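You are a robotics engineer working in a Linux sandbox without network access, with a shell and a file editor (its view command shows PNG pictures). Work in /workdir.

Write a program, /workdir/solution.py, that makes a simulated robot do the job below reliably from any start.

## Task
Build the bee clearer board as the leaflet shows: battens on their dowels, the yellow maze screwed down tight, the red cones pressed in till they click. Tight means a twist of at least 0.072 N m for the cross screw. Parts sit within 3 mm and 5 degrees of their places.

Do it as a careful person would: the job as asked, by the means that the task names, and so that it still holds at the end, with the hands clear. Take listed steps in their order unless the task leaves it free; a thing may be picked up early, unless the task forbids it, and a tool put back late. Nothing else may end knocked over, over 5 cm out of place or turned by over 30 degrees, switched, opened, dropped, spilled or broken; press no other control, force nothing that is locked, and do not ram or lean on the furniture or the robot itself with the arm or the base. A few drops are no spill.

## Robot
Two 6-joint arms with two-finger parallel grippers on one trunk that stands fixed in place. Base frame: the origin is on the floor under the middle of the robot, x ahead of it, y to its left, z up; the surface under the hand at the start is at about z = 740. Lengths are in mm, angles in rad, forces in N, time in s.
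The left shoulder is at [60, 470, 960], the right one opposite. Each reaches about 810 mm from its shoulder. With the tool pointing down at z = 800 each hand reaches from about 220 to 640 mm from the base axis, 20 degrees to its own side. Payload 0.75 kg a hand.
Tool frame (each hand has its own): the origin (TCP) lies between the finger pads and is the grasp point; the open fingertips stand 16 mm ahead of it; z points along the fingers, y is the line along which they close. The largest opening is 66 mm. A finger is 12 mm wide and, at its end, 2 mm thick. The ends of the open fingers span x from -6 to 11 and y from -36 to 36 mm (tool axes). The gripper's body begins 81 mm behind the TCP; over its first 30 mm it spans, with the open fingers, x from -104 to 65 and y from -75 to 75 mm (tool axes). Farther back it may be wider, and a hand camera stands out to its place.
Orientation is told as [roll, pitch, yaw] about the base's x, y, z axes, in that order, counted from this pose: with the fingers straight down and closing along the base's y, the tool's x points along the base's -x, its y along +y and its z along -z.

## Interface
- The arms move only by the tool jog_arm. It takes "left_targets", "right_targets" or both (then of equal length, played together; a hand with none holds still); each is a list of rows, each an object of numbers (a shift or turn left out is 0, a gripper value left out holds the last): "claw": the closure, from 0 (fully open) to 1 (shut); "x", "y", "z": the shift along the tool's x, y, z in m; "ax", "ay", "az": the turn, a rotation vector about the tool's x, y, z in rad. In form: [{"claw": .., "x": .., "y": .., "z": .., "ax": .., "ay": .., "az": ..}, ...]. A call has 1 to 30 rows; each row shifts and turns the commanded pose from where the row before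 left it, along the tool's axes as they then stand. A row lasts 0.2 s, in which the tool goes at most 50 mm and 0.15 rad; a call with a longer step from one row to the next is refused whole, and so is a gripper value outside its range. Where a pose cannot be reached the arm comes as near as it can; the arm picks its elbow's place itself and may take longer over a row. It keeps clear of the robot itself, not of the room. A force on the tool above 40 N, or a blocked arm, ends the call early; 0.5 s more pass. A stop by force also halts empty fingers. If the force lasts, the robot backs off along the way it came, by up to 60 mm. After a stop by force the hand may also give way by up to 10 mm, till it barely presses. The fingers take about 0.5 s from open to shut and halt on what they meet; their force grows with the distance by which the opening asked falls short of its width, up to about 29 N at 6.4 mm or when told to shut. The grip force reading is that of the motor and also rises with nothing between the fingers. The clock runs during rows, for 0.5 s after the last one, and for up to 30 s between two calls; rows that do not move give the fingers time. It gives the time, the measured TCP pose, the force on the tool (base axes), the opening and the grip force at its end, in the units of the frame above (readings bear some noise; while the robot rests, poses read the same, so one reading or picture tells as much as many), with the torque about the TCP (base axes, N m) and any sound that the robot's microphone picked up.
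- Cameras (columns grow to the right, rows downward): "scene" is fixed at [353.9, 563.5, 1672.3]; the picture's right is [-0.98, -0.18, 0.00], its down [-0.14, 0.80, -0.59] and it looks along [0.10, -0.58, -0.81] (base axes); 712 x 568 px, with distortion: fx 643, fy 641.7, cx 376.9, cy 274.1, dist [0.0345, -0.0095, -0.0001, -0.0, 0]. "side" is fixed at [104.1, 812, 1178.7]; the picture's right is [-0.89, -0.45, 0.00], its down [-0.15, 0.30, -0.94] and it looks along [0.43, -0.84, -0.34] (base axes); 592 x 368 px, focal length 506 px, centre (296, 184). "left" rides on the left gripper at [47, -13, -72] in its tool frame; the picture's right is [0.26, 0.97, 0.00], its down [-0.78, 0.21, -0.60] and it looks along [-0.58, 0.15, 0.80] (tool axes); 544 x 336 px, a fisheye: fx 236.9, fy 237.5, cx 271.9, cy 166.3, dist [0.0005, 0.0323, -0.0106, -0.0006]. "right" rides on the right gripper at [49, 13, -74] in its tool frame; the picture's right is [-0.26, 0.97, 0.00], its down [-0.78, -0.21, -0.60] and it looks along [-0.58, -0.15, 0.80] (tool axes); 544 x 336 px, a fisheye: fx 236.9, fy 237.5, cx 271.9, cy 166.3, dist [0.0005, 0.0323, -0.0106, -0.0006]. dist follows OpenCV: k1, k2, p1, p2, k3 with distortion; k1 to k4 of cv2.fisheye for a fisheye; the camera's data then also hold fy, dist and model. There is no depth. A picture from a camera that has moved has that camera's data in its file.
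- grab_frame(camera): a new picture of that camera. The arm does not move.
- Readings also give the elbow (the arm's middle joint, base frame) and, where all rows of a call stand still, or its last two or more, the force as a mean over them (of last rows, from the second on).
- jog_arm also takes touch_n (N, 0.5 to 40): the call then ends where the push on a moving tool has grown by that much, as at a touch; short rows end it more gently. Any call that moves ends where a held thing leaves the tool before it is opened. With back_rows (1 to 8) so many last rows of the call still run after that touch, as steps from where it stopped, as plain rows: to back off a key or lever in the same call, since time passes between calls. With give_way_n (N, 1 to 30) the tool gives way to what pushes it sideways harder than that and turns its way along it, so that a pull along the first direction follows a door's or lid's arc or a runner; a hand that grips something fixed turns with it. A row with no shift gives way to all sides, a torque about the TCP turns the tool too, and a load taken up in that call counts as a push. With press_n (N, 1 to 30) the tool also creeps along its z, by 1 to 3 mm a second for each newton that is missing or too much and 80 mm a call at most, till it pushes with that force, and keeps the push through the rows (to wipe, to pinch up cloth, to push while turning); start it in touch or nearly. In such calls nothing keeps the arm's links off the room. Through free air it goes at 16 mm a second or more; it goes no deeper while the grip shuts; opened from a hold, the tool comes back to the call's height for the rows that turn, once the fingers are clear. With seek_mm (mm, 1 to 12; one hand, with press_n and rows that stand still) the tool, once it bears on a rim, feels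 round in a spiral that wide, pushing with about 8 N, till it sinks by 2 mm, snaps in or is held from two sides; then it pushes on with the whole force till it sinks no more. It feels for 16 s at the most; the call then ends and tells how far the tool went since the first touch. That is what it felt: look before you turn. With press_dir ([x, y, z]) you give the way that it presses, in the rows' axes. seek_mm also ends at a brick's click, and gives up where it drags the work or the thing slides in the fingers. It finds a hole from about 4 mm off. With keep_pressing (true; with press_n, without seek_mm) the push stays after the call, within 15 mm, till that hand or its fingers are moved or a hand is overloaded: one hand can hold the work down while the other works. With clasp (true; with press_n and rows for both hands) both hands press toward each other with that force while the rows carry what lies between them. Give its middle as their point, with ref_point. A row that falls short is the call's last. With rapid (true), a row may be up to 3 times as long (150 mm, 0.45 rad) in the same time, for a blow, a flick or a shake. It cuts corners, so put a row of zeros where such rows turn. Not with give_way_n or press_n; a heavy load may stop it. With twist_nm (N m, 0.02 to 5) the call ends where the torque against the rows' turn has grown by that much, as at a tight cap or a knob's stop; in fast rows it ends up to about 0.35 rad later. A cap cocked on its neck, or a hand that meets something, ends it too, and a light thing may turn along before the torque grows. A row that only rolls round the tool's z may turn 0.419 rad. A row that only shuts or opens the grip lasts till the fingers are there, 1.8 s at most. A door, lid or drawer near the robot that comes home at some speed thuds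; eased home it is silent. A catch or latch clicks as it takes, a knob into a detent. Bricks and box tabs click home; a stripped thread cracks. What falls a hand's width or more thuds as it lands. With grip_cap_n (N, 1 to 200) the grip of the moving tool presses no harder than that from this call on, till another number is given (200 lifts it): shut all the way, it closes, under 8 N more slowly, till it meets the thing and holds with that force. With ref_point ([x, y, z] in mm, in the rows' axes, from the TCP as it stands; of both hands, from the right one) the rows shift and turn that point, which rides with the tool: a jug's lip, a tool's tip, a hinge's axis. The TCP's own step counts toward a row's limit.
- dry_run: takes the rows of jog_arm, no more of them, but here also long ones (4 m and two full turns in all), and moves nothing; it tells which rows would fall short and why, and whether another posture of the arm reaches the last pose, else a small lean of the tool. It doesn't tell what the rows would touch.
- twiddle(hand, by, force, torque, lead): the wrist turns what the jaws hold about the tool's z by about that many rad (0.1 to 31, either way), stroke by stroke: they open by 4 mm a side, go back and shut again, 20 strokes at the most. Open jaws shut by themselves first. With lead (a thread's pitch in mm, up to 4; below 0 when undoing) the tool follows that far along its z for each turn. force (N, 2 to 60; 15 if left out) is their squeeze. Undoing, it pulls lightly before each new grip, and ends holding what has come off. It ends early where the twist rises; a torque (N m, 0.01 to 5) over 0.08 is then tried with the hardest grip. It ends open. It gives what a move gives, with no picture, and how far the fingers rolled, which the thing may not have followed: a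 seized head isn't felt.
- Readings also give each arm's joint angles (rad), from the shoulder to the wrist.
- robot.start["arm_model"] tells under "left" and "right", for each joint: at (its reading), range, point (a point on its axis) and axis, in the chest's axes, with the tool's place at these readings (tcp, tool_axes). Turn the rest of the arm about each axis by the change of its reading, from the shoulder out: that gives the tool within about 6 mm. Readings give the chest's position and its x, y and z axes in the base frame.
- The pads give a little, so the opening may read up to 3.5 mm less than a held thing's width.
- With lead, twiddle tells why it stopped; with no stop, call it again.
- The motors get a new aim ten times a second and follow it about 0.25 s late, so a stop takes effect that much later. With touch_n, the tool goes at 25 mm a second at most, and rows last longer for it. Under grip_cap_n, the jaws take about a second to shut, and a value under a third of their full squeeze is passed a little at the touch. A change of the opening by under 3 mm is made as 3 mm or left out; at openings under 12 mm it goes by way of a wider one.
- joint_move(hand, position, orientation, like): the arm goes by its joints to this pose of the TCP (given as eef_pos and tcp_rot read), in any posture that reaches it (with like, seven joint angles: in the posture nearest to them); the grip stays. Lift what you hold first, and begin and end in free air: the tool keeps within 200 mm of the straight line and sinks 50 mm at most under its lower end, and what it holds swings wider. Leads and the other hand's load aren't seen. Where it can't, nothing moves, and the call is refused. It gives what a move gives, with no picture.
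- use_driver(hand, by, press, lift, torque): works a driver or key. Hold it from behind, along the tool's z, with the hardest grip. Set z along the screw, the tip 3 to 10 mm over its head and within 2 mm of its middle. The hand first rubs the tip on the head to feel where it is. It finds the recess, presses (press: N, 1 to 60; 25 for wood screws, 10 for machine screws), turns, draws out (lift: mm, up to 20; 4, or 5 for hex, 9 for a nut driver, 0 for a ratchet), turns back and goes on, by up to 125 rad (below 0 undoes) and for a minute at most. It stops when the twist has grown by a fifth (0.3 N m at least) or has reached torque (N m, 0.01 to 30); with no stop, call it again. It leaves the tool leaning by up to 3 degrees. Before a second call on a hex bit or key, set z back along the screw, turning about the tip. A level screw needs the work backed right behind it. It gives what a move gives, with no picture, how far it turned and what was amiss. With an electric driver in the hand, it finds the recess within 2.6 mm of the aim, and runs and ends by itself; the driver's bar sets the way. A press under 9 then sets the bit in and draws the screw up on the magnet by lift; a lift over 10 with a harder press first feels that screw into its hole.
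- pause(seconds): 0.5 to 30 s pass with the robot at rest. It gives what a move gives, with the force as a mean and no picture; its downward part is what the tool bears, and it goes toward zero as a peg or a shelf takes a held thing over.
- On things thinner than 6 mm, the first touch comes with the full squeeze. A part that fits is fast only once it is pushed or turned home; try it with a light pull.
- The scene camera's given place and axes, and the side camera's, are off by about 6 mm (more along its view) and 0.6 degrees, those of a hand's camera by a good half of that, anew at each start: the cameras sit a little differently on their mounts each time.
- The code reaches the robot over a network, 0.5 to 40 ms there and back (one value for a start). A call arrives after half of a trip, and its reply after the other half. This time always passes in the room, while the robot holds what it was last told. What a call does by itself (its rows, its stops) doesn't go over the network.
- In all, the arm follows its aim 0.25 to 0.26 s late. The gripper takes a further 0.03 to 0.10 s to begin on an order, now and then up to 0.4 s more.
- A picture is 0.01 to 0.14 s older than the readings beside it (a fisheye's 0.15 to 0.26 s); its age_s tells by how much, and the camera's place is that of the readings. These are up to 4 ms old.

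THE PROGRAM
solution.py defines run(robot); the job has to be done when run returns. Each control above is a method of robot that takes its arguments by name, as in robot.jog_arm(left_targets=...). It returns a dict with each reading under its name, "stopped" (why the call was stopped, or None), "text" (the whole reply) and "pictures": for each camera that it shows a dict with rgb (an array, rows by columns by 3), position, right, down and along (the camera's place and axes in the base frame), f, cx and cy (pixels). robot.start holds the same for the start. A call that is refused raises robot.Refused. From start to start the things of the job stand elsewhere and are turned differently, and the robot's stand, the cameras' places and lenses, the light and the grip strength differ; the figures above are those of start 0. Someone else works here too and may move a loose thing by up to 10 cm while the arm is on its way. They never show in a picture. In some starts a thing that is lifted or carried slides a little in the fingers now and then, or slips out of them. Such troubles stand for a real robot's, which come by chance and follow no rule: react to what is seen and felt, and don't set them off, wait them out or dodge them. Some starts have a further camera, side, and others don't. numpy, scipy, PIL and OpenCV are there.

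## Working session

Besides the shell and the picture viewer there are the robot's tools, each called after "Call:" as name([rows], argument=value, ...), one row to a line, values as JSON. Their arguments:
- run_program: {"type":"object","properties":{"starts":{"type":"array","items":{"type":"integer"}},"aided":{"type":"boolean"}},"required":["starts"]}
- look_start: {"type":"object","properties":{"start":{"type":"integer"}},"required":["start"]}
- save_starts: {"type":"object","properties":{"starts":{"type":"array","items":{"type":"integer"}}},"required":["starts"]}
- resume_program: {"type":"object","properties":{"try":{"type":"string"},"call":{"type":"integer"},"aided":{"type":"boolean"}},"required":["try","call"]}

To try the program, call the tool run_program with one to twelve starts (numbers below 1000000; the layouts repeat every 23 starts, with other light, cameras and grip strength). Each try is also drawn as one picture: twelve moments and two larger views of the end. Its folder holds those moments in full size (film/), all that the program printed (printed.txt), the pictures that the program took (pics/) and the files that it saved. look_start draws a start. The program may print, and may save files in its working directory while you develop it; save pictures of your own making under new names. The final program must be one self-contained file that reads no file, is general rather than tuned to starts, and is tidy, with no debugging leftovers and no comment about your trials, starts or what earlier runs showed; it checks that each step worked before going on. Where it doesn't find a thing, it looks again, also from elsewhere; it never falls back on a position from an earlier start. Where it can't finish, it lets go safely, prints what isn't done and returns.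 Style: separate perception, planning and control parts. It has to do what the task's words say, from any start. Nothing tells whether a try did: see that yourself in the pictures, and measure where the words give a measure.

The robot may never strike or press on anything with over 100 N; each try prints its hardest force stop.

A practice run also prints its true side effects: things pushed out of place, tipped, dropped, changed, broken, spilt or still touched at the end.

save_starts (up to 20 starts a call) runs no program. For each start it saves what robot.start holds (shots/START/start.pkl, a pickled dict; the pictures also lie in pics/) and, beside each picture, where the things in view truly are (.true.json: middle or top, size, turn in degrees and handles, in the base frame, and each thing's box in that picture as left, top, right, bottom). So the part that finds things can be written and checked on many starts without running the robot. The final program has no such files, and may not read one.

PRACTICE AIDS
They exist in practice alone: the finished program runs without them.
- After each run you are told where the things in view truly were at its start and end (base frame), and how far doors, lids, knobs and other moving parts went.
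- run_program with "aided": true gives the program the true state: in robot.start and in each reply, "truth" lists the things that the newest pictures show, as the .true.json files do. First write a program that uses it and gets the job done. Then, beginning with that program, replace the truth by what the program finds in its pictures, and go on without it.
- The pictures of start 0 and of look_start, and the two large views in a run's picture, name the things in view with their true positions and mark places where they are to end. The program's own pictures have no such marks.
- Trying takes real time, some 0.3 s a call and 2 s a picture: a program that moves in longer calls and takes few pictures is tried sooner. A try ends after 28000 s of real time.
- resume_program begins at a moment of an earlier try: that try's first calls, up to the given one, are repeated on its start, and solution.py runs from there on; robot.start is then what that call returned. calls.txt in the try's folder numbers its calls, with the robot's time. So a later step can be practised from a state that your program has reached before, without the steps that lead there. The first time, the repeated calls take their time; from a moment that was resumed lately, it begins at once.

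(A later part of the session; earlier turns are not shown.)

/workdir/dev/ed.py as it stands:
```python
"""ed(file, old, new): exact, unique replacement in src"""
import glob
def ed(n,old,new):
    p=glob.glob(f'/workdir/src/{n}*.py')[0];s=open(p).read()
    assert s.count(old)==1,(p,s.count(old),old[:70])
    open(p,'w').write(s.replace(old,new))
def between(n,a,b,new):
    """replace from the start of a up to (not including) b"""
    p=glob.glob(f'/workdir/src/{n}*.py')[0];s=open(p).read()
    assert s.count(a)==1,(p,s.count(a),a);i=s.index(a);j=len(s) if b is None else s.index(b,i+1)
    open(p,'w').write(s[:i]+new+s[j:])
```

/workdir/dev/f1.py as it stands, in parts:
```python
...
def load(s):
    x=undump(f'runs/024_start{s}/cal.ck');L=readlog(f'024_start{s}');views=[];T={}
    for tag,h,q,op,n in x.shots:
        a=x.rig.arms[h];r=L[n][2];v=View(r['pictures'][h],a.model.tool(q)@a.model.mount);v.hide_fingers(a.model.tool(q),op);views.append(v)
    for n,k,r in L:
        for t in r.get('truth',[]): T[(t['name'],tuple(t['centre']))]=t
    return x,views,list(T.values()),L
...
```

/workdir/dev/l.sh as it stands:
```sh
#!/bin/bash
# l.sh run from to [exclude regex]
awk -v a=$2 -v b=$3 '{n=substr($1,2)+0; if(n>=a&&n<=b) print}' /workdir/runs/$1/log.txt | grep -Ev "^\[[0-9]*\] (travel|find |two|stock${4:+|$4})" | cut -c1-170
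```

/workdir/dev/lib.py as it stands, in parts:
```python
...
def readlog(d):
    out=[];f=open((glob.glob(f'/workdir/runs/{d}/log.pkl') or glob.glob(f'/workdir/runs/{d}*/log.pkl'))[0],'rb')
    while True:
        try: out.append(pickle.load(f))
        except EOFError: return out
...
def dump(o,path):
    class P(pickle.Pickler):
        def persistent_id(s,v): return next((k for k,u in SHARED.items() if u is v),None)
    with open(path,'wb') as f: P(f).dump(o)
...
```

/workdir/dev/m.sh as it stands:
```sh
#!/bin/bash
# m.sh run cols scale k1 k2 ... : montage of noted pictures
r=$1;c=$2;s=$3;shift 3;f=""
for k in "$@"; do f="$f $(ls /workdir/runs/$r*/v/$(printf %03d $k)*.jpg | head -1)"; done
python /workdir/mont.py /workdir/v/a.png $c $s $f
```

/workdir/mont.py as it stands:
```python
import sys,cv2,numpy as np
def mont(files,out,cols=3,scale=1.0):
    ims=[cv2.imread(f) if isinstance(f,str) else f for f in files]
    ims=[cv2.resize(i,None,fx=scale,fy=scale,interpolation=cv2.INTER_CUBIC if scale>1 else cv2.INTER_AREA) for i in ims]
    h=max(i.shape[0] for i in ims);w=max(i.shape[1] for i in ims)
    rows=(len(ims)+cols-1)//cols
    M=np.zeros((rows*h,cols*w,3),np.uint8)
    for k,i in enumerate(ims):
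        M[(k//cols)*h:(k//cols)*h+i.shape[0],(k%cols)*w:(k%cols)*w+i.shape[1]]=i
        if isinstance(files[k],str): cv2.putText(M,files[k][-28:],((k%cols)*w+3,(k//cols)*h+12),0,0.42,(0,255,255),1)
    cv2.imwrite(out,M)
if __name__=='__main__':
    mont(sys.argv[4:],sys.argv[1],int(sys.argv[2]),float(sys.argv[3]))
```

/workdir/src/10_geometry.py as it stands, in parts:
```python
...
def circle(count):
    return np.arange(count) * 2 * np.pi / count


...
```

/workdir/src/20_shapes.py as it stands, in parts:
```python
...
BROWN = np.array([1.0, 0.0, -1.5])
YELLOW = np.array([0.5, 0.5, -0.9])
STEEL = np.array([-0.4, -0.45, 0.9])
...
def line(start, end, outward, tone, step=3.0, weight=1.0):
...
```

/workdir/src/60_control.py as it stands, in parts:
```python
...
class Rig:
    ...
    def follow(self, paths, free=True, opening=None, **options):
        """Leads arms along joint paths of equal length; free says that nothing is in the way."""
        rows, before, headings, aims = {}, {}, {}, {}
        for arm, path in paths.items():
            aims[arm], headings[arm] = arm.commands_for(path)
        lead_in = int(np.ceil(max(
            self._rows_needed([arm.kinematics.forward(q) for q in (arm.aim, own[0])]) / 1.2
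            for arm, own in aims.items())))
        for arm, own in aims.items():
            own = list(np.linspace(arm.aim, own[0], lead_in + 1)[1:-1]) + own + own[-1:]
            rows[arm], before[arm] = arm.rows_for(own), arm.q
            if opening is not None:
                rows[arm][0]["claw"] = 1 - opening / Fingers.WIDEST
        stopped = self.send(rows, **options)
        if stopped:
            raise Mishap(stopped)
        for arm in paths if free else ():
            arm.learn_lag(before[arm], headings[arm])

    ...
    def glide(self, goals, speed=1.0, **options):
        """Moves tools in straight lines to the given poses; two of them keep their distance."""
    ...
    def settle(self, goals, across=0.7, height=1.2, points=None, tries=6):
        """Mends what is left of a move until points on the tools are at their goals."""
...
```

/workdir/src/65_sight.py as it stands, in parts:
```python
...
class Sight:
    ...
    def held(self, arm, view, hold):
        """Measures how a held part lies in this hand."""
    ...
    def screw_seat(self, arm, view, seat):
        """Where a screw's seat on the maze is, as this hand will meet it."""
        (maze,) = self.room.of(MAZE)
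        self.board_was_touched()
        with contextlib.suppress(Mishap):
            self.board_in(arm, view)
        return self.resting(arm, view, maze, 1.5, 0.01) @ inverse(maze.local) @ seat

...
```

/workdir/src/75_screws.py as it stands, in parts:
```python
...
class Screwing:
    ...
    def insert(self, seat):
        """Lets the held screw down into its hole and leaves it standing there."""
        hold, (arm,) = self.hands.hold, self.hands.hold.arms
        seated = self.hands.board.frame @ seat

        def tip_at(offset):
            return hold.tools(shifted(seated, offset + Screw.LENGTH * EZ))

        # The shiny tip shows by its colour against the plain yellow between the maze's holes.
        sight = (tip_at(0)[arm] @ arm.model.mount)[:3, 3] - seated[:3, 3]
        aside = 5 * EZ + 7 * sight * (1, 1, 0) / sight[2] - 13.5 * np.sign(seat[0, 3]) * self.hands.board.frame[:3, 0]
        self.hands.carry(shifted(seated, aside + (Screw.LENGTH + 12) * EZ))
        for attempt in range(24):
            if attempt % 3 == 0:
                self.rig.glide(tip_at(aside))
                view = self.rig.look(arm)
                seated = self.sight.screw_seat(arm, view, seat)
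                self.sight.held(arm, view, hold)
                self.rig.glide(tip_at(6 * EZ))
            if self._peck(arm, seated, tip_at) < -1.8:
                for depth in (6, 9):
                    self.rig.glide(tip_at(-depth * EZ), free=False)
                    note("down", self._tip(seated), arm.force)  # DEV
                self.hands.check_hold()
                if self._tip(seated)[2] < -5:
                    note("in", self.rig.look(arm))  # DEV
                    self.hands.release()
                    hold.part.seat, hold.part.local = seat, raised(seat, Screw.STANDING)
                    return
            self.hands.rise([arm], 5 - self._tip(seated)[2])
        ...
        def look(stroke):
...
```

View /workdir/v/a.png

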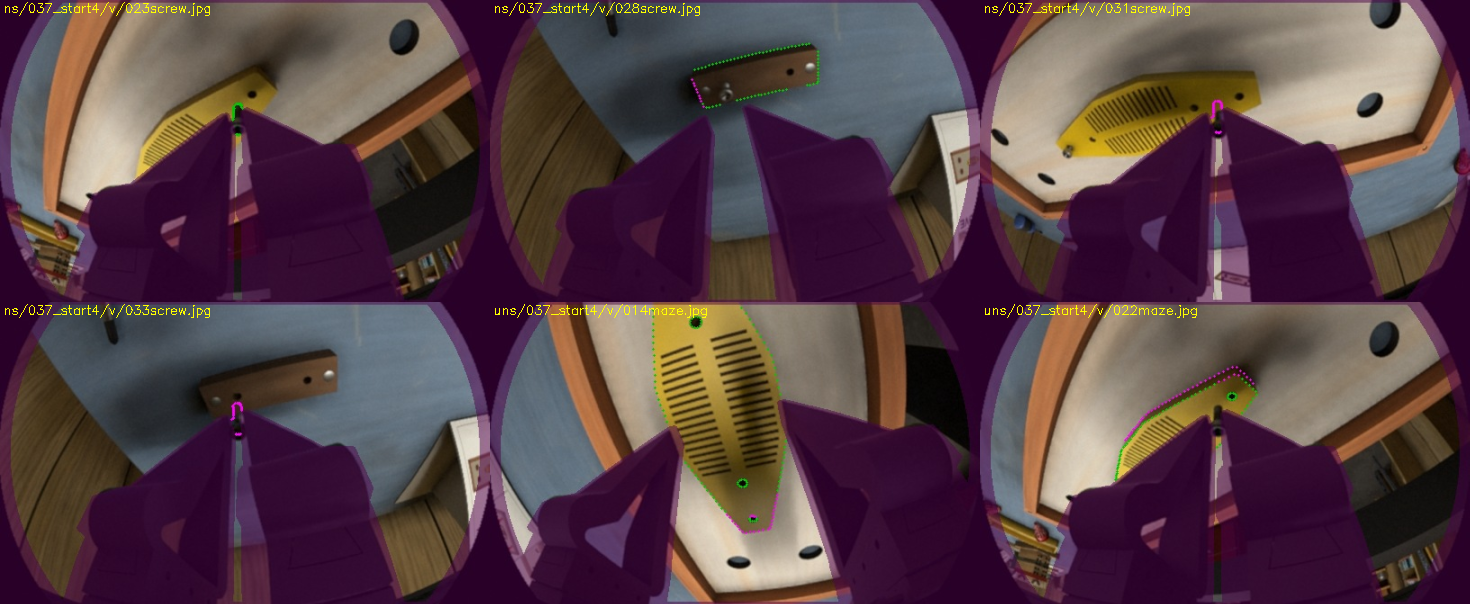

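```bash
cd /workdir/dev && python - <<'E'
from ed import *
ed('20','YELLOW = np.array([0.5, 0.5, -0.9])','YELLOW = np.array([0.46, 0.46, -1.2])')
ed('75','5 * EZ + 7 * sight','5 * EZ + 10 * sight')
ed('75','''                self.rig.glide(tip_at(aside))
                view = self.rig.look(arm)
                seated = self.sight.screw_seat(arm, view, seat)
                self.sight.held(arm, view, hold)
''','''                self.rig.glide(tip_at(aside))
                self.rig.settle(tip_at(aside), 2.0, 2.0, tries=3)
                view = self.rig.look(arm)
                with contextlib.suppress(Mishap):
                    seated = self.sight.screw_seat(arm, view, seat)
                with contextlib.suppress(Mishap):
                    self.sight.held(arm, view, hold)
''')
ed('60','''        for arm in paths if free else ():
''','''        for arm in paths: trace_move(arm, before[arm], paths[arm], headings[arm], free)  # DEV
        for arm in paths if free else ():
''')
E
cd .. && cat >> dev/lib.py <<'E'
def trace_move(arm,before,path,heading,free):
    with open('moves.pkl','ab') as f: pickle.dump((arm.hand,before,np.array(path),heading,arm.aim,arm.q,arm.lag,free),f)
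E
grep CK runs/037_start4/log.txt | cut -d' ' -f1| tr '\n' ' '
```

```text
[152] [176] [191] [212] [234] [285] [308] [331] [333] 
```

Call:
run_program(starts=[0,3,4,21])

```text
start 0: the program ran to its end; ended at 1497 s after 857 calls; force stops 0; side effects: none; picture: runs/038_start0/film.png
truly, at the start (base frame, mm): clearer board middle [553.0, -135.0, 753.0], turned -91.0 degrees; long batten middle [347.0, -143.0, 749.0], turned -86.0 degrees; short batten middle [579.0, 189.0, 749.0], turned -12.0 degrees; long batten middle [403.0, -122.0, 749.0], turned -91.0 degrees; short batten middle [654.0, 297.0, 749.0], turned -173.0 degrees; escape maze middle [557.0, -446.0, 745.0], turned -1.0 degrees; escape cone middle [334.0, 197.0, 752.0], turned 156.0 degrees; escape cone middle [451.0, 293.0, 752.0], turned 133.0 degrees; escape cone middle [408.0, -451.0, 752.0], turned -42.0 degrees; escape cone middle [350.0, -530.0, 752.0], turned -74.0 degrees; stubby screwdriver middle [524.0, -548.0, 756.0], turned 31.0 degrees
truly, at the end (base frame, mm): clearer board middle [398.0, -125.0, 753.0], turned -91.0 degrees; long batten middle [493.0, -127.0, 758.0], turned -91.0 degrees; short batten middle [404.0, 125.0, 758.0], turned -1.0 degrees; long batten middle [302.0, -122.0, 758.0], turned -91.0 degrees; short batten middle [392.0, -375.0, 758.0], turned -1.0 degrees; escape maze middle [398.0, -125.0, 754.0], turned 89.0 degrees; escape cone middle [364.0, 46.0, 769.0], turned 92.0 degrees; escape cone middle [440.0, 44.0, 769.0], turned -170.0 degrees; escape cone middle [431.0, -296.0, 769.0], turned 160.0 degrees; escape cone middle [355.0, -294.0, 769.0], turned 38.0 degrees; cross screw middle [399.0, -55.0, 753.0],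 turned -107.0 degrees; stubby screwdriver middle [524.0, -548.0, 756.0], turned 31.0 degrees; leaflet middle [831.0, -39.0, 873.0], turned -95.0 degrees; scrap tray middle [545.0, 450.0, 751.0], turned -90.0 degrees
Mishap: a long batten has left its seat.
Mishap: the long batten is not seen where it was.
stopped

start 3: the program ran to its end; ended at 1290 s after 791 calls; force stops 0; side effects: none; picture: runs/038_start3/film.png
truly, at the start (base frame, mm): clearer board middle [576.0, -89.0, 753.0], turned -98.0 degrees; long batten middle [343.0, -114.0, 749.0], turned -94.0 degrees; short batten middle [613.0, 277.0, 749.0], turned 179.0 degrees; long batten middle [401.0, -125.0, 749.0], turned -89.0 degrees; short batten middle [548.0, 225.0, 749.0], turned 2.0 degrees; escape maze middle [520.0, -426.0, 745.0], turned -15.0 degrees; escape cone middle [398.0, 328.0, 752.0], turned -56.0 degrees; escape cone middle [398.0, 236.0, 752.0], turned 88.0 degrees; escape cone middle [357.0, -493.0, 752.0], turned -130.0 degrees; escape cone middle [764.0, -463.0, 752.0], turned -170.0 degrees
truly, at the end (base frame, mm): clearer board middle [395.0, -31.0, 753.0], turned -89.0 degrees; long batten middle [490.0, -30.0, 758.0], turned -89.0 degrees; short batten middle [399.0, -282.0, 758.0], turned 1.0 degrees; long batten middle [300.0, -33.0, 758.0], turned -89.0 degrees; short batten middle [392.0, 218.0, 758.0], turned 1.0 degrees; escape maze middle [396.0, -32.0, 754.0], turned 91.0 degrees; escape cone middle [398.0, 328.0, 752.0], turned -56.0 degrees; escape cone middle [431.0, 139.0, 769.0], turned -65.0 degrees; escape cone middle [357.0, -493.0, 752.0], turned -130.0 degrees; escape cone middle [764.0, -463.0, 752.0], turned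 -170.0 degrees; cross screw middle [396.0, -101.0, 753.0], turned -18.0 degrees; cross screw middle [394.0, 39.0, 753.0], turned -21.0 degrees; stubby screwdriver middle [586.0, -550.0, 756.0], turned 32.0 degrees; scrap tray middle [545.0, 450.0, 751.0], turned -90.0 degrees
Mishap: the fingers did not close on the screw.
Mishap: the cone cannot be taken where it lies.
stopped

start 4: the program ran to its end; ended at 923 s after 582 calls; force stops 0; side effects: none; picture: runs/038_start4/film.png
truly, at the start (base frame, mm): clearer board middle [580.0, -128.0, 753.0], turned -97.0 degrees; long batten middle [339.0, -73.0, 749.0], turned -87.0 degrees; short batten middle [533.0, 211.0, 749.0], turned 16.0 degrees; long batten middle [411.0, -119.0, 749.0], turned -91.0 degrees; short batten middle [342.0, 356.0, 749.0], turned -91.0 degrees; escape maze middle [548.0, -462.0, 745.0], turned -3.0 degrees; escape cone middle [616.0, 329.0, 752.0], turned 141.0 degrees; escape cone middle [491.0, 317.0, 752.0], turned -115.0 degrees; escape cone middle [392.0, -426.0, 752.0], turned 5.0 degrees; escape cone middle [355.0, -545.0, 752.0], turned -149.0 degrees; cross screw middle [667.0, -458.0, 754.0], turned -90.0 degrees; cross screw middle [667.0, -502.0, 754.0], turned -90.0 degrees
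truly, at the end (base frame, mm): clearer board middle [397.0, -106.0, 753.0], turned -90.0 degrees; long batten middle [492.0, -106.0, 758.0], turned -90.0 degrees; short batten middle [396.0, 144.0, 758.0], turned 0.0 degrees; long batten middle [302.0, -106.0, 758.0], turned -90.0 degrees; short batten middle [397.0, -356.0, 758.0], turned -180.0 degrees; escape maze middle [397.0, -106.0, 754.0], turned 91.0 degrees; escape cone middle [616.0, 329.0, 752.0], turned 141.0 degrees; escape cone middle [491.0, 317.0, 752.0], turned -115.0 degrees; escape cone middle [392.0, -426.0, 752.0], turned 5.0 degrees; escape cone middle [355.0, -545.0, 752.0], turned -149.0 degrees; cross screw middle [397.0, -176.0, 758.0], turned 45.0 degrees; cross screw middle [397.0, -36.0, 753.0], turned -90.0 degrees; wing nut middle [476.0, 635.0, 862.0], turned -30.0 degrees; scrap tray middle [545.0, 450.0, 751.0], turned -90.0 degrees; roof board middle [505.0, 685.0, 845.0], turned -30.0 degrees; nest board middle [505.0, 685.0, 829.0], turned -30.0 degrees
Mishap: the screw does not come down.
Mishap: the screw does not come down.
stopped

start 21: the program ran to its end; ended at 158 s after 91 calls; force stops 0; side effects: none; picture: runs/038_start21/film.png
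truly, at the start (base frame, mm): clearer board middle [640.0, -91.0, 753.0], turned -91.0 degrees; long batten middle [393.0, -99.0, 749.0], turned -89.0 degrees; short batten middle [674.0, 237.0, 749.0], turned -18.0 degrees; long batten middle [475.0, -68.0, 749.0], turned -92.0 degrees; short batten middle [653.0, 331.0, 749.0], turned -6.0 degrees; escape maze middle [611.0, -412.0, 745.0], turned -10.0 degrees; escape cone middle [425.0, 392.0, 752.0], turned -170.0 degrees; escape cone middle [423.0, 292.0, 752.0], turned 132.0 degrees; escape cone middle [401.0, -450.0, 752.0], turned -94.0 degrees; escape cone middle [393.0, -519.0, 752.0], turned 151.0 degrees
truly, at the end (base frame, mm): clearer board middle [640.0, -91.0, 753.0], turned -91.0 degrees; long batten middle [393.0, -99.0, 749.0], turned -89.0 degrees; short batten middle [674.0, 237.0, 749.0], turned -18.0 degrees; long batten middle [475.0, -68.0, 749.0], turned -92.0 degrees; short batten middle [653.0, 331.0, 749.0], turned -6.0 degrees; escape maze middle [611.0, -412.0, 745.0], turned -10.0 degrees; escape cone middle [425.0, 392.0, 752.0], turned -170.0 degrees; escape cone middle [423.0, 292.0, 752.0], turned 132.0 degrees; escape cone middle [401.0, -450.0, 752.0], turned -94.0 degrees; escape cone middle [393.0, -519.0, 752.0], turned 151.0 degrees; stubby screwdriver middle [537.0, -501.0, 756.0], turned 16.0 degrees; scrap tray middle [595.0, 500.0, 751.0], turned -90.0 degrees; leaflet middle [898.0, -122.0, 873.0], turned -86.0 degrees
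Mishap: the right hand did not see the board.
Mishap: the long batten is not seen where it was.
stopped
```

```bash
cd /workdir; for s in 0 3 4; do echo == $s; grep -E "WORK|MISH|END|HEARD" runs/038_start$s/log.txt | sed 's/ (.*//; s/WORK //; s/ batten//' | cut -c1-50 | tr '\n' ' '; echo; done; dev/l.sh 038_start21 0 100 | cut -c1-90 | head -40; grep -B8 "MISHAP a long" runs/038_start0/log.txt | grep -v travel | cut -c1-90
```

```text
== 0
[41] near long [108] far long [139] left short [159] right short [172] right short [195] maze [218] right screw [241] left screw [555] cone 1 [573] cone 1 [633] HEARD heard: snap [636] cone 3 [651] cone 4 [664] cone 4 [695] HEARD heard: snap [698] cone 3 [713] cone 2 [728] cone 3 [745] cone 3 [761] HEARD heard: snap [764] cone 2 [779] cone 2 [808] HEARD heard: snap [825] MISHAP a long has left its seat [850] far long [853] MISHAP the long is not seen where it was [857] END t=1497 cpu=101 wall=1203 
== 3
[42] near long [135] far long [170] left short [191] right short [208] right short [232] maze [255] right screw [336] left screw [488] MISHAP the fingers did not close on the scre [769] cone 2 [785] HEARD heard: snap [788] cone 1 [788] MISHAP the cone cannot be taken where it lie [791] END t=1290 cpu=78 wall=1055 
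== 4
[41] near long [120] far long [153] left short [173] right short [188] right short [212] maze [236] right screw [259] left screw [459] MISHAP the screw does not come down [579] MISHAP the screw does not come down [582] END t=923 cpu=71 wall=798 
[0] CK t=0 cpu=1 wall=0
[3] mount (46.3 -13.0 -75.5) 1.00 (46.3 -13.1 -75.6) 0.99
[6] mount (47.8 14.1 -73.2) 0.98 (47.8 14.2 -73.3) 0.97
[13] board #10 1.00 128 w0.99 (-0.1 -0.2 0.1 0.3 -0.3 -0.1)
[15] board #11 0.99 174 w0.97 (0.0 0.2 -0.2 0.6 0.1 0.1)
[17] board #12 0.98 202 w0.97 (-0.0 0.1 -0.1 1.1 -0.0 -0.5)
[19] board #13 0.98 172 w0.96 (-0.1 0.2 -0.0 0.7 1.1 0.2)
[21] board #14 1.00 120 w0.99 (-0.1 -0.0 -0.1 -0.3 0.6 0.0)
[23] board #15 0.95 119 w0.87 (-0.1 0.0 0.1 0.1 -0.5 0.1)
[25] board #16 0.81 20 w0.52 (-0.9 -0.6 0.4 -1.0 0.0 -0.7)
[25] board #17 0.85 21 w0.60 (-1.1 -0.7 0.1 -0.2 -0.1 -1.7)
[27] board #18 1.00 53 w0.96 (-0.0 0.0 -0.2 0.3 0.3 0.0)
[30] board #19 0.75 102 w0.71 (3.3 -0.1 1.6 2.0 -1.6 -1.2)
[32] board #20 0.52 101 w0.31 (4.9 9.3 3.1 16.7 -18.3 15.2)
[32] board #21 0.58 110 w0.39 (5.4 9.5 -7.2 -11.9 12.9 13.5)
[34] board #22 0.70 157 w0.26 (1.1 0.6 1.2 -2.7 1.6 -1.1)
[36] board #23 0.45 64 w0.28 (-0.8 -2.2 0.3 -2.8 4.8 29.5)
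[36] board #24 0.66 90 w0.63 (0.1 0.8 2.5 3.6 -2.1 0.2)
[38] board #25 0.31 53 w0.06 (-3.5 1.5 1.8 3.6 1.3 -23.7)
[38] board #26 0.33 63 w0.07 (-4.6 -22.8 1.1 -1.4 -3.4 -24.0)
[40] board #27 0.48 89 w0.25 (-19.8 -18.3 -13.3 -8.8 23.7 -59.6)
[40] board #28 0.50 91 w0.27 (-15.5 -19.8 -23.6 -18.3 37.5 -64.9)
[42] board #29 0.55 17 w0.42 (10.9 -26.5 3.6 0.4 -7.1 53.5)
[42] board #30 0.58 18 w0.43 (6.8 -27.1 5.7 0.9 -11.0 51.6)
[44] board #31 0.51 37 w0.40 (-25.5 -30.6 0.9 1.7 -1.9 -30.5)
[44] board #32 0.51 37 w0.40 (-25.5 -30.6 0.9 1.8 -1.8 -30.4)
[46] MISHAP the right hand did not see the board
[48] CK t=76 cpu=15 wall=69
[51] board #43 1.00 118 w0.99 (1.5 -1.1 0.7 0.3 -0.3 -0.9)
[53] board #44 1.00 158 w0.98 (0.1 0.1 -0.1 0.5 -0.0 0.1)
[55] board #45 0.99 205 w0.98 (-0.0 -0.0 -0.1 0.4 -0.1 -0.3)
[57] board #46 0.95 174 w0.92 (0.1 0.1 -0.2 0.8 0.2 0.3)
[59] board #47 1.00 112 w0.99 (-0.0 0.0 -0.3 0.2 0.4 0.0)
[61] board #48 0.99 124 w0.96 (0.1 -0.0 0.6 -1.0 -1.4 0.3)
[63] board #49 0.79 23 w0.47 (0.6 -0.6 1.5 -1.4 -2.4 -0.3)
[63] board #50 0.75 22 w0.40 (1.8 -1.1 0.5 -0.6 -0.6 -3.8)
[65] board #51 1.00 55 w0.96 (-0.0 0.1 -0.3 0.5 0.2 0.0)
[68] board #52 0.92 133 w0.90 (-0.3 0.1 0.1 0.4 0.2 0.1)
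[70] board #53 0.97 184 w0.96 (0.1 0.0 -0.1 0.4 -0.5 -0.0)
[72] board #54 1.00 212 w0.99 (-0.0 0.1 0.0 0.5 -0.3 0.2)
[821] board #184 0.87 160 w0.85 (0.1 -0.0 0.4 -0.1 0.7 -0.0)
[821] long batten #185 1.00 47 w0.00 (0.1 -0.0 -0.3 -0.5 -0.4 0.6)
[823] board #186 0.94 178 w0.91 (0.2 0.2 -1.5 1.8 -0.5 0.0)
[823] long batten #187 1.00 45 w0.00 (-0.1 0.0 -0.1 -0.1 -0.0 0.3)
[825] board #188 0.92 84 w0.89 (-0.2 0.2 -0.5 0.3 1.0 0.5)
[825] long batten #189 1.00 18 w0.00 (-0.2 0.0 -0.3 0.3 -0.1 -0.8)
[825] MISHAP a long batten has left its seat
```

```bash
cd /workdir && dev/l.sh 038_start21 84 100 | cut -c1-100; dev/l.sh 038_start4 236 460 "board|maze|shut|CK|screw #" | cut -c1-75 | head -60
```

```text
[86] long batten #61 1.00 140 w0.92 (-0.3 0.4 -0.3 -6.2 -4.6 -4.3)
[87] long batten #62 0.99 138 w0.00 (0.2 1.2 1.4 11.1 -1.6 4.8)
[87] long batten #63 0.99 138 w0.00 (0.2 1.3 1.4 11.1 -1.7 4.8)
[87] MISHAP the long batten is not seen where it was
[91] CK t=158 cpu=34 wall=136
[91] END t=158 cpu=34 wall=136
[236] WORK right screw (666.1 -460.9 759.2)
[236] fit right 0.79 15.93
[238] screw block #79 0.97 71 w0.87 (2.0 1.5 0.6 -2.2 0.7 0.0)
[243] reached (-0.1 0.9 0.1 9.5 0.0 5.9)
[254] peck (-0.3 0.1 0.0) (-1.4 -0.6 -3.0)
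[255] down (0.8 1.0 -4.9) (0.0 0.3 1.6)
[256] down (1.1 1.3 -7.6) (0.6 0.5 1.6)
[257] in #83
[259] WORK left screw (666.1 -504.9 759.1)
[259] fit right 0.79 15.91
[261] screw block #84 0.93 70 w0.68 (2.1 2.5 0.1 0.5 1.1 -1.1)
[266] reached (0.0 0.0 0.9 3.7 -2.4 -0.6)
[276] peck (0.1 -0.0 0.0) (0.9 0.6 -1.1)
[284] peck (-0.6 -0.1 0.0) (-1.0 -1.1 0.2)
[292] peck (0.3 -0.7 0.0) (-0.6 -2.4 -1.1)
[302] peck (-0.2 -0.2 0.0) (-0.1 0.2 -2.4)
[303] down (0.1 2.4 -5.9) (-0.8 -0.6 2.4)
[304] down (0.6 1.7 -8.9) (-0.9 -1.1 1.6)
[305] in #91
[311] proud 5.38
[318] stroke (0.9 0.7 -1.1) 4.98 7.90 
[325] stroke (-0.3 -0.0 0.5) 4.99 7.90 
[333] stroke (-1.1 -1.4 -0.2) 4.99 7.90 
[338] proud 3.87
[345] stroke (-0.4 -0.3 -1.4) 4.98 7.90 
[351] stroke (0.6 -0.1 -0.4) 4.99 7.90 
[359] stroke (-0.8 -0.7 -0.9) 4.99 7.60 
[364] proud 1.81
[371] stroke (0.6 1.0 -0.7) 4.99 7.90 
[379] stroke (0.2 -0.3 -0.9) 4.61 7.60 stopped in row 13 (right hand): the 
[383] proud 0.37
[390] stroke (-0.2 -0.3 -0.7) 1.18 7.60 
[398] stroke (0.3 0.3 -1.2) 1.18 7.60 
[402] proud 0.31
[409] stroke (-1.1 -0.8 -1.5) 1.18 7.60 
[417] stroke (-1.0 -1.3 -1.1) 1.18 7.60 
[421] proud 0.77
[426] stroke (0.5 -0.2 -0.5) 1.18 7.60 
[434] stroke (-0.8 -0.4 -1.5) 1.18 7.60 
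[438] proud 0.75
[445] stroke (0.8 -0.2 -0.8) 1.18 7.60 
[453] stroke (-1.4 -1.5 -0.3) 1.18 7.90 
[457] proud 1.25
[459] MISHAP the screw does not come down
```

```bash
cd /workdir && dev/l.sh 038_start0 218 555 "board|maze|shut|CK|screw #" | sed 's/stroke/s/; s/the twist.*/TW/' | cut -c1-50 | tr '\n' ' '; echo; echo; dev/l.sh 038_start3 336 490 "board|maze|CK|screw #" | sed 's/stroke/s/; s/the twist.*/TW/' | cut -c1-50 | tr '\n' ' '
```

```text
[218] WORK right screw (665.5 -462.5 759.5) [218] fit right 0.70 11.93 [220] screw block #74 0.99 82 w0.93 (2.4 1.9 0.4 - [225] reached (-0.6 -0.6 0.6 5.4 5.8 0.3) [236] peck (-0.3 -0.2 0.0) (-1.1 -0.0 -3.4) [237] down (1.3 1.0 -5.6) (-2.1 -1.3 1.7) [238] down (1.5 1.4 -8.0) (-0.9 0.3 2.2) [239] in #78 [241] WORK left screw (665.3 -506.5 759.5) [241] fit right 0.74 11.93 [243] screw block #79 0.94 72 w0.72 (2.7 2.2 0.1 - [249] reached (-0.1 -0.2 -0.2 1.3 -1.1 1.0) [258] peck (0.3 0.1 0.0) (0.6 0.5 -2.2) [259] down (2.2 0.8 -4.8) (0.2 0.8 1.9) [260] down (2.0 -0.0 -8.3) (-0.2 -1.1 1.5) [261] in #83 [268] proud 5.79 [275] s (0.4 1.2 2.0) 4.99 7.90  [281] s (-0.1 -0.3 0.5) 4.99 7.90  [289] s (-0.4 0.2 -2.0) 4.99 7.40  [294] proud 4.34 [301] s (-0.3 -0.7 -1.7) 4.98 7.50  [309] s (-0.3 0.0 -1.2) 4.99 7.50  [315] s (-0.3 -0.2 0.2) 4.99 7.90  [320] proud 1.86 [327] s (-0.5 -0.0 -0.9) 4.99 7.40  [332] s (0.0 -0.0 -0.1) 3.94 7.70 stopped in row 1 [336] proud 0.23 [343] s (-0.6 -2.0 -0.9) 1.19 7.50  [351] s (0.0 0.7 -0.6) 1.19 7.50  [355] proud 0.09 [362] s (-0.1 -0.3 -0.8) 1.17 7.50  [370] s (-0.2 -0.0 -0.7) 1.18 7.50  [374] proud 0.08 [381] s (0.0 -1.0 -1.5) 1.20 7.50  [389] s (-0.1 -0.1 -1.4) 1.18 7.50  [393] proud 0.19 [400] s (-1.3 -0.8 -1.6) 1.19 7.50  [405] s (0.2 0.2 -0.6) 1.18 7.50  [409] proud -0.17 [415] proud 5.22 [420] s (-0.1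 -0.2 -0.4) 4.99 7.90  [426] s (-0.5 0.3 0.6) 5.00 7.80  [433] s (-0.1 0.1 -0.4) 4.99 7.90  [438] proud 3.84 [443] s (0.3 -0.2 -0.5) 4.99 7.90  [449] s (0.0 -0.5 -0.6) 4.99 7.90  [457] s (0.8 0.6 -0.9) 5.00 7.40  [462] proud 2.09 [469] s (0.5 0.2 -1.4) 4.98 7.40  [477] s (-0.2 -0.1 0.0) 4.99 7.90  [484] s (0.5 -0.3 -0.1) 1.83 7.70 stopped in row 6 [488] proud 0.40 [493] s (-0.1 0.7 -0.2) 1.17 7.90  [498] s (-0.2 0.5 -0.3) 1.18 7.90  [502] proud -0.21 [509] s (0.5 -0.2 -0.3) 1.18 7.50  [517] s (-0.9 -1.7 -0.6) 1.18 7.50  [521] proud 0.07 [526] s (-0.6 0.2 -0.2) 1.17 7.90  [531] s (0.0 0.2 -0.1) 1.19 7.90  [535] proud -0.08 [542] s (0.9 0.5 0.0) 1.18 7.80  [549] s (-0.3 0.0 -0.2) 1.17 7.50  [553] proud -0.38 [555] WORK cone 1 (341.4 175.7 758.0) [555] shift cone left 6.05 (348.7 177.9 749.4) 16. 

[336] WORK left screw (662.8 -508.1 759.8) [336] fit right 0.79 15.92 [338] screw block #90 1.00 81 w0.97 (1.4 0.7 0.1 - [341] reached (0.5 -0.9 0.9 -2.3 -1.9 -1.9) [342] shut 8.00 22.50 [356] peck (0.1 0.1 0.0) (1.0 0.9 -0.8) [364] peck (-0.9 -1.3 0.0) (-1.7 -2.2 0.7) [372] peck (0.4 -0.0 0.0) (-0.8 -2.0 -2.9) [373] down (-1.6 -1.5 -8.0) (0.9 2.6 -2.6) [374] down (0.4 0.1 -7.0) (-3.1 -5.3 1.8) [375] in #94 [382] proud 4.83 [388] shut 7.80 21.40 [389] s (0.5 -0.6 -1.3) 4.99 7.80  [396] shut 8.00 21.90 [397] s (-0.3 -1.0 -0.6) 4.99 8.00  [402] shut 8.00 21.80 [403] s (-0.1 0.4 -0.2) 4.99 8.00  [408] proud 2.86 [411] shut 8.00 22.00 [412] s (0.3 -0.3 0.7) 4.99 8.00  [416] shut 8.00 22.10 [417] s (0.4 -0.5 -0.2) 5.00 8.00  [421] shut 8.00 21.70 [422] s (0.2 -0.6 -0.3) 4.98 8.00  [427] proud 0.63 [431] shut 8.20 22.00 [432] s (-0.2 -0.1 0.5) 4.98 8.20  [437] shut 8.00 22.30 [438] s (-0.2 -0.5 0.1) 2.39 8.00  [445] shut 8.00 22.40 [446] s (-0.7 -0.4 0.2) 1.04 7.80 stopped in row 4 [450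] proud -0.58 [456] shut 7.60 21.40 [457] s (-0.3 0.2 -1.4) 1.18 7.60  [461] shut 8.00 22.40 [462] s (-0.2 0.0 0.6) 1.18 8.00  [466] proud -0.42 [469] shut 7.90 21.60 [470] s (0.6 -0.1 -0.4) 1.18 7.60  [477] shut 7.90 22.10 [478] s (-0.5 -0.1 -1.2) 1.18 7.60  [482] proud -0.42 [488] shut 0.00 17.40 [488] MISHAP the fingers did not close on the scre 
```

```bash
cd /workdir && cat > dev/j2.py <<'E'
from lib import *
def moves(r):
    f=open(f'/workdir/runs/{r}/moves.pkl','rb');o=[]
    while True:
        try:o.append(pickle.load(f))
        except EOFError:return o
if __name__=='__main__':
  np.set_printoptions(precision=1)
  for r in ('038_start0','038_start3','038_start4','038_start21'):
    M=moves(r)
    for h in HANDS:
        m=[x for x in M if x[0]==h and x[7]];print(r,h,len(m),end=' ')
        P=[];S=[];B=[]
        for j in range(6):
            d=np.array([[x[3][j],x[4][j]-x[5][j],x[5][j]-x[1][j],*x[5]] for x in m]);d=d[np.abs(d[:,2])>0.003]
            q=d[:,3:];A=np.c_[np.sign(d[:,0]),np.ones(len(d)),np.sin(q[:,1]+0.2),np.sin(q[:,1]+q[:,2]),np.sin(q[:,1]+q[:,2]+q[:,4])]
            c=np.linalg.lstsq(A,d[:,1],rcond=None)[0];P.append(c[0]*1e3);S.append((d[:,1]-A@c).std()*1e3);B.append((d[:,1]-A[:,0]*c[0]).mean()*1e3)
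        print('play',np.array(P),'sd',np.array(S),'bias',np.array(B))
  M=moves('038_start0');m=[x for x in M if x[0]=='right']
  k=[i for i,x in enumerate(m) if np.abs(x[2][-1]-x[1]).max()<0.02 and x[7]][20:50]
  for i in k:
    x=m[i];print(i,'want',(x[2][-1]-x[1])[:5]*1e3,'got',(x[5]-x[1])[:5]*1e3,'aim-q0',(m[i-1][4]-x[1])[:5]*1e3,'aim-q',(x[4]-x[5])[:5]*1e3)
E
python dev/j2.py
```

```text
038_start0 left 159 play [ 4.8 12.9  6.6  1.5  0.8  4.6] sd [2.9 5.5 8.1 6.4 7.  6.3] bias [ 0.1 -2.3 -5.7 12.3  1.6 -7.9]
038_start0 right 290 play [ 5.6 11.8  4.1  3.3  1.   4.9] sd [3.3 4.7 7.6 9.  6.9 8.2] bias [ 1.2 -5.7 -4.4 -0.3  4.9  3.9]
038_start3 left 180 play [ 4.5 13.6  5.   1.8  1.3  4.1] sd [2.3 6.  9.8 7.  5.  8.6] bias [ 1.1 -6.1  3.1  6.6 -7.5  4.1]
038_start3 right 243 play [ 4.6 13.   5.6  1.8  0.2  4.4] sd [2.2 4.  5.5 7.6 4.7 6. ] bias [  0.2 -13.1   4.8  -2.   -3.4   3. ]
038_start4 left 83 play [ 5.7 12.8  7.7  1.9  1.8  5.7] sd [3.2 3.6 4.2 6.3 3.9 5.7] bias [-1.5 -7.5 -0.2 15.5 -2.8 -8.7]
038_start4 right 253 play [ 4.4 13.   6.5  3.4  0.8  4.6] sd [2.9 3.  5.3 6.8 4.7 6.5] bias [ 0.1 -9.8  0.9 -0.  -1.3  1.2]
038_start21 left 23 play [ 3.7 11.3  5.4  1.2  1.9  4.5] sd [1.9 2.1 5.  2.1 4.7 3.3] bias [-1.4 -6.2 -2.9 12.1 -1.6 -5.8]
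038_start21 right 21 play [ 4.3 13.1 10.2  0.2  2.5  3.9] sd [2.2 2.8 5.7 3.3 4.2 4.9] bias [ 1.1 -7.3  3.1 -8.2 -4.2  3.7]
101 want [ 1.9  9.9 -1.8  3.  -2. ] got [ 1.4  6.1  0.9 -0.5 -2.9] aim-q0 [  6.  -15.4   1.2   3.4   7.3] aim-q [  5.6  10.5 -11.9   9.6   6.5]
102 want [ 0.   0.   0.   4.8 -2.2] got [ 0.1  0.2 -1.5  7.8  2.4] aim-q0 [  5.6  10.5 -11.9   9.6   6.5] aim-q [-0.3 -2.6 -5.3  6.   1.5]
103 want [ 0.   0.   0.  -3.2 -3. ] got [-0.2 -0.1 -1.2 -3.5  0.2] aim-q0 [-0.3 -2.6 -5.3  6.   1.5] aim-q [-0.  -2.2 -5.6  3.8 -0.8]
112 want [ 0.  -6.6  0.  -5.3 -6.5] got [ 0.   0.2 -1.9 -4.7 -5.3] aim-q0 [  0.   -0.2  -5.3 -17.1  -2.7] aim-q [  0.7 -23.3  -6.1 -14.8   1.1]
113 want [ 0.  -5.7  0.   0.   0. ] got [ 0.1 -0.3 -2.1 -0.5  8.5] aim-q0 [  0.7 -23.3  -6.1 -14.8   1.1] aim-q [  0.7 -27.3  -5.9 -12.   -5.2]
114 want [ 0.  -4.7  0.   0.  -5.7] got [ 0.1 -4.7 -0.3  0.2 -5.6] aim-q0 [  0.7 -27.3  -5.9 -12.   -5.2] aim-q [  0.6 -26.2  -7.7 -12.7   1.6]
119 want [ 2.1 11.3 -6.   1.  -7.1] got [ 0.5 12.  -8.9  5.1 -5.3] aim-q0 [ 5.4  7.3 -8.6 12.7 -5.5] aim-q [ 6.   5.6 -5.   7.8 -9. ]
126 want [2.  2.  3.2 3.2 7.5] got [0.1 0.3 8.6 4.  2.9] aim-q0 [ 1.3  7.5  3.4 11.3 -1.3] aim-q [ 8.6  8.2 -3.8 10.6  5.5]
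127 want [ 0.7 12.2 -3.   0.7 -7.6] got [ 0.3 12.2 -4.7  0.8 -2.8] aim-q0 [ 8.6  8.2 -3.8 10.6  5.5] aim-q [ 3.1  7.9 -8.3 10.9 -4.6]
129 want [0.  0.  0.  5.1 3.1] got [-0.3  2.8 -0.7  8.   2.7] aim-q0 [ 3.1  5.9  3.1 13.  -2.3] aim-q [ 3.  -5.9 -4.   8.   1.2]
130 want [ 0.  -4.6  3.6 -2.2 -2.5] got [ 0.3  0.4 -0.8 -1.2 -6. ] aim-q0 [ 3.  -5.9 -4.   8.   1.2] aim-q [  2.4 -19.1   4.3   4.6   1.5]
131 want [ 0.  -5.2  4.8 -1.6  3.1] got [-0.2 -1.   3.9 -3.5  6.5] aim-q0 [  2.4 -19.1   4.3   4.6   1.5] aim-q [  2.9 -22.3   4.4   6.9  -0.6]
133 want [ 0.   0.   0.   1.  -2.8] got [ 0.  -0.5 -0.1  1.  -4.1] aim-q0 [ -3.3 -19.5  -0.3  12.2   1.2] aim-q [ 2.7 -8.7 -0.5 10.  -0.6]
135 want [0. 0. 0. 0. 0.] got [-0.3 -0.4 -1.6 -3.1  4.4] aim-q0 [-5.2  4.  -0.8 16.  -2.9] aim-q [ 3.1 -8.8  1.  11.1 -4.2]
136 want [ 0.   0.   0.   3.6 -1.4] got [-0.2 -0.1 -0.4  0.8 -0.6] aim-q0 [ 3.1 -8.8  1.  11.1 -4.2] aim-q [ 3.  -9.1 -0.2 12.8 -2. ]
137 want [0.  0.  0.  3.3 0. ] got [ 0.1 -0.1 -0.1  0.   0. ] aim-q0 [ 3.  -9.1 -0.2 12.8 -2. ] aim-q [ 2.7 -9.1 -0.5 14.7 -0.2]
140 want [ -4.2  11.2   2.5  -2.3 -13.7] got [ -1.1  12.6  -0.4  -2.1 -12.3] aim-q0 [ -3.2 -19.5  -3.6  10.7   0.8] aim-q [-6.2  0.3  1.1  7.2 -1.8]
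142 want [ 0.   0.   0.   0.  11.2] got [-0.2  0.2  0.1  0.9  7.4] aim-q0 [-4.9  3.1  3.3  9.6  4. ] aim-q [  1.  -10.1  -4.    8.4   5.7]
143 want [ 0.   0.   0.  -0.7  3.5] got [-0.1 -0.1 -0.1  0.4 -0.6] aim-q0 [  1.  -10.1  -4.    8.4   5.7] aim-q [ 0.9 -9.8 -3.9  8.2  7.9]
144 want [ 0.   0.   0.  -0.9  4.2] got [-0.1  0.1  0.1  0.5  0.5] aim-q0 [ 0.9 -9.8 -3.9  8.2  7.9] aim-q [  0.9 -10.   -4.    5.9  10.7]
146 want [ 0.   3.3 -3.1 -1.4 -1.8] got [ 0.2  0.  -0.2 -0.3 -0. ] aim-q0 [  0.2   4.5 -11.7   6.5   5.8] aim-q [  0.6   4.3 -11.4   5.1   4.2]
147 want [ 0.   0.   0.  -1.7 -3.2] got [-0.2 -0.2 -0.4 -3.6  1.4] aim-q0 [  0.6   4.3 -11.4   5.1   4.2] aim-q [ 1.  -7.1 -5.9  7.2 -0.1]
148 want [ 0.   0.   0.   2.  -3.9] got [ 0.  -0.3  0.4  0.6 -5.3] aim-q0 [ 1.  -7.1 -5.9  7.2 -0.1] aim-q [ 0.8 -7.1 -6.7 11.6  2.2]
150 want [ 0.   0.   0.  -3.9  1.1] got [-0.8 -0.1  0.5 -2.6 -1.6] aim-q0 [ -6.3   4.7 -13.4  11.2   8.8] aim-q [ 1.6 -7.2 -6.7  5.7  7.2]
155 want [ 0.   0.   0.  -2.3  7.4] got [-0.2 -0.5 -1.8 -3.9 11.6] aim-q0 [ 0.8  2.8 -3.   8.7 14.5] aim-q [ 1.5 -8.7 -4.   7.1  4.1]
156 want [ 0.   0.   0.   2.1 -1. ] got [-0.   0.6 -1.1  0.6 -4.3] aim-q0 [ 1.5 -8.7 -4.   7.1  4.1] aim-q [ 1.3 -9.9 -4.6 11.8  6.5]
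157 want [0.  0.  0.  1.8 4.5] got [-0.1 -0.2 -0.2  0.2  3.5] aim-q0 [ 1.3 -9.9 -4.6 11.8  6.5] aim-q [ 1.4 -9.  -5.5 12.6  8.8]
163 want [0.  0.  0.  4.1 1.8] got [-0.1  0.2 -1.5  0.4  7.2] aim-q0 [  5.5   0.5 -12.3  16.5   7.1] aim-q [ -0.6 -12.1  -4.6  18.    1.6]
164 want [ 0.   0.   0.   3.9 -3.3] got [-0.2 -0.1 -0.3  0.6 -0.4] aim-q0 [ -0.6 -12.1  -4.6  18.    1.6] aim-q [ -0.6 -11.9  -5.8  19.4  -1.6]
165 want [ 0.   0.   0.   3.6 -2.3] got [ -0.   -0.1  -0.1   8.6 -11.8] aim-q0 [ -0.6 -11.9  -5.8  19.4  -1.6] aim-q [ -0.7 -11.8  -6.   12.8   8.4]
```

```bash
cd /workdir && dev/l.sh 038_start3 478 489 | cut -c1-100; python - <<'E'
import sys;sys.path.insert(0,'dev')
from lib import *
L=readlog('038_start3')
for n in range(469,490):
    k,a,r=L[n]
    if k=='jog_arm':
        h=list(a)[0][:-8];print(n,np.array(r[h+'_eef_pos']),r[h+'_gripper_width'],np.array(r[h+'_force']),len(a[h+'_targets']),[round(x['claw'],2) for x in a[h+'_targets'] if 'claw' in x],r['stopped'])
E
dev/m.sh 038_start21 3 0.9 19 20 62
```

```text
[478] stroke (-0.5 -0.1 -1.2) 1.18 7.60 
[482] board #110 0.95 263 w0.91 (0.0 0.0 -0.1 1.0 0.0 -0.0)
[482] maze #111 0.93 96 w0.87 (0.1 0.0 -0.3 -0.9 -1.8 -1.9)
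[482] screw #112 1.00 19 w0.95 (-0.1 0.3 -0.4 -2.1 0.6 -0.0)
[482] proud -0.42
[488] shut 0.00 17.40
[488] MISHAP the fingers did not close on the screw
469 [396.4  49.  773.9] 7.9 [ 1.3 -0.3  0.8] 4 [1.0] None
470 [395.3  47.  773.7] 7.6 [-1.1 -1.3  0.9] 3 [] None
471 [395.6  46.5 773.7] 17.5 [ 0.6 -0.7  0.4] 4 [0.73] None
472 [395.1  47.  773.8] 17.5 [-0.3 -1.2  0.2] 3 [] None
473 [398.   50.2 773.2] 17.5 [-4.4  5.7  1. ] 2 [] None
474 [398.3  49.8 773.6] 17.5 [-3.2  2.1 -0.2] 2 [] None
475 [397.8  49.1 773.8] 17.5 [-0.9  0.8 -0.3] 2 [] None
476 [397.9  48.9 773.9] 17.5 [ 0.9 -0.7  0.4] 2 [] None
477 [397.9  48.9 773.9] 7.9 [ 0.6 -0.9 -0.1] 4 [1.0] None
478 [395.4  46.3 773.7] 7.6 [-1.9  0.1  0.7] 3 [] None
479 [395.8  45.9 773.7] 17.5 [ 3.4 -3.6 -1. ] 4 [0.73] None
480 [394.9  46.7 784.3] 31.4 [ 0.6  0.2 -2.3] 4 [0.52] None
481 [395.2  49.3 786.5] 31.4 [ 4.8 -7.1 -2.1] 14 [] None
483 [396.5  47.3 779.5] 17.5 [0.7 0.1 1.7] 4 [0.73] None
484 [395.5  49.1 774.4] 17.5 [-3.7  2.1  1.4] 4 [] None
485 [396.8  50.1 773.2] 17.5 [-2.7  3.7  1.3] 2 [] None
486 [397.8  48.6 773.8] 17.5 [-3.8  6.1  1.5] 2 [] None
487 [396.8  47.5 775. ] 17.5 [-0.2 -1.1  0.5] 2 [] None
488 [398.2  47.3 776.5] 0.0 [-1.3  2.   0.2] 4 [1.0] None
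489 [398.4  47.  777.5] 14.0 [-1.8  2.9  0.1] 4 [0.79] None
```

View /workdir/v/a.png

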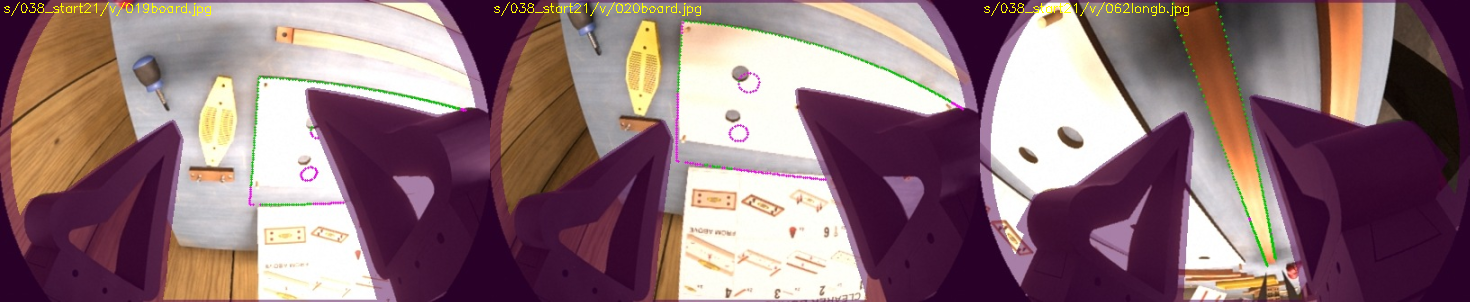

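```bash
cd /workdir && cat > dev/j3.py <<'E'
from j2 import *
ims=[]
for r,h in (('038_start0','right'),('038_start3','left')):
    m=[x for x in moves(r) if x[0]==h];im=np.full((6*110,700,3),255,np.uint8)
    for j in range(6):
        for v in (-20,0,20): cv2.line(im,(0,55+110*j-int(v*1.7)),(700,55+110*j-int(v*1.7)),(200,200,200) if v else (120,120,120))
        for i,x in enumerate(m):
            X=int(i*700/len(m));d=x[5][j]-x[1][j];big=np.abs(x[5]-x[1]).max()>0.05
            Y=lambda v:int(55+110*j-np.clip(v*1700,-54,54))
            if x[7] and abs(d)>0.002: cv2.circle(im,(X,Y(x[4][j]-x[5][j])),2,(0,0,255) if x[3][j]>0 else (255,0,0) if x[3][j]<0 else (0,0,0),-1 if big else 1)
            im[Y(x[6][j]),X:X+2]=(0,160,0)
    ims.append(im)
mont(ims,'v/a.png',2)
E
python dev/j3.py
```

```text
(no output)
```

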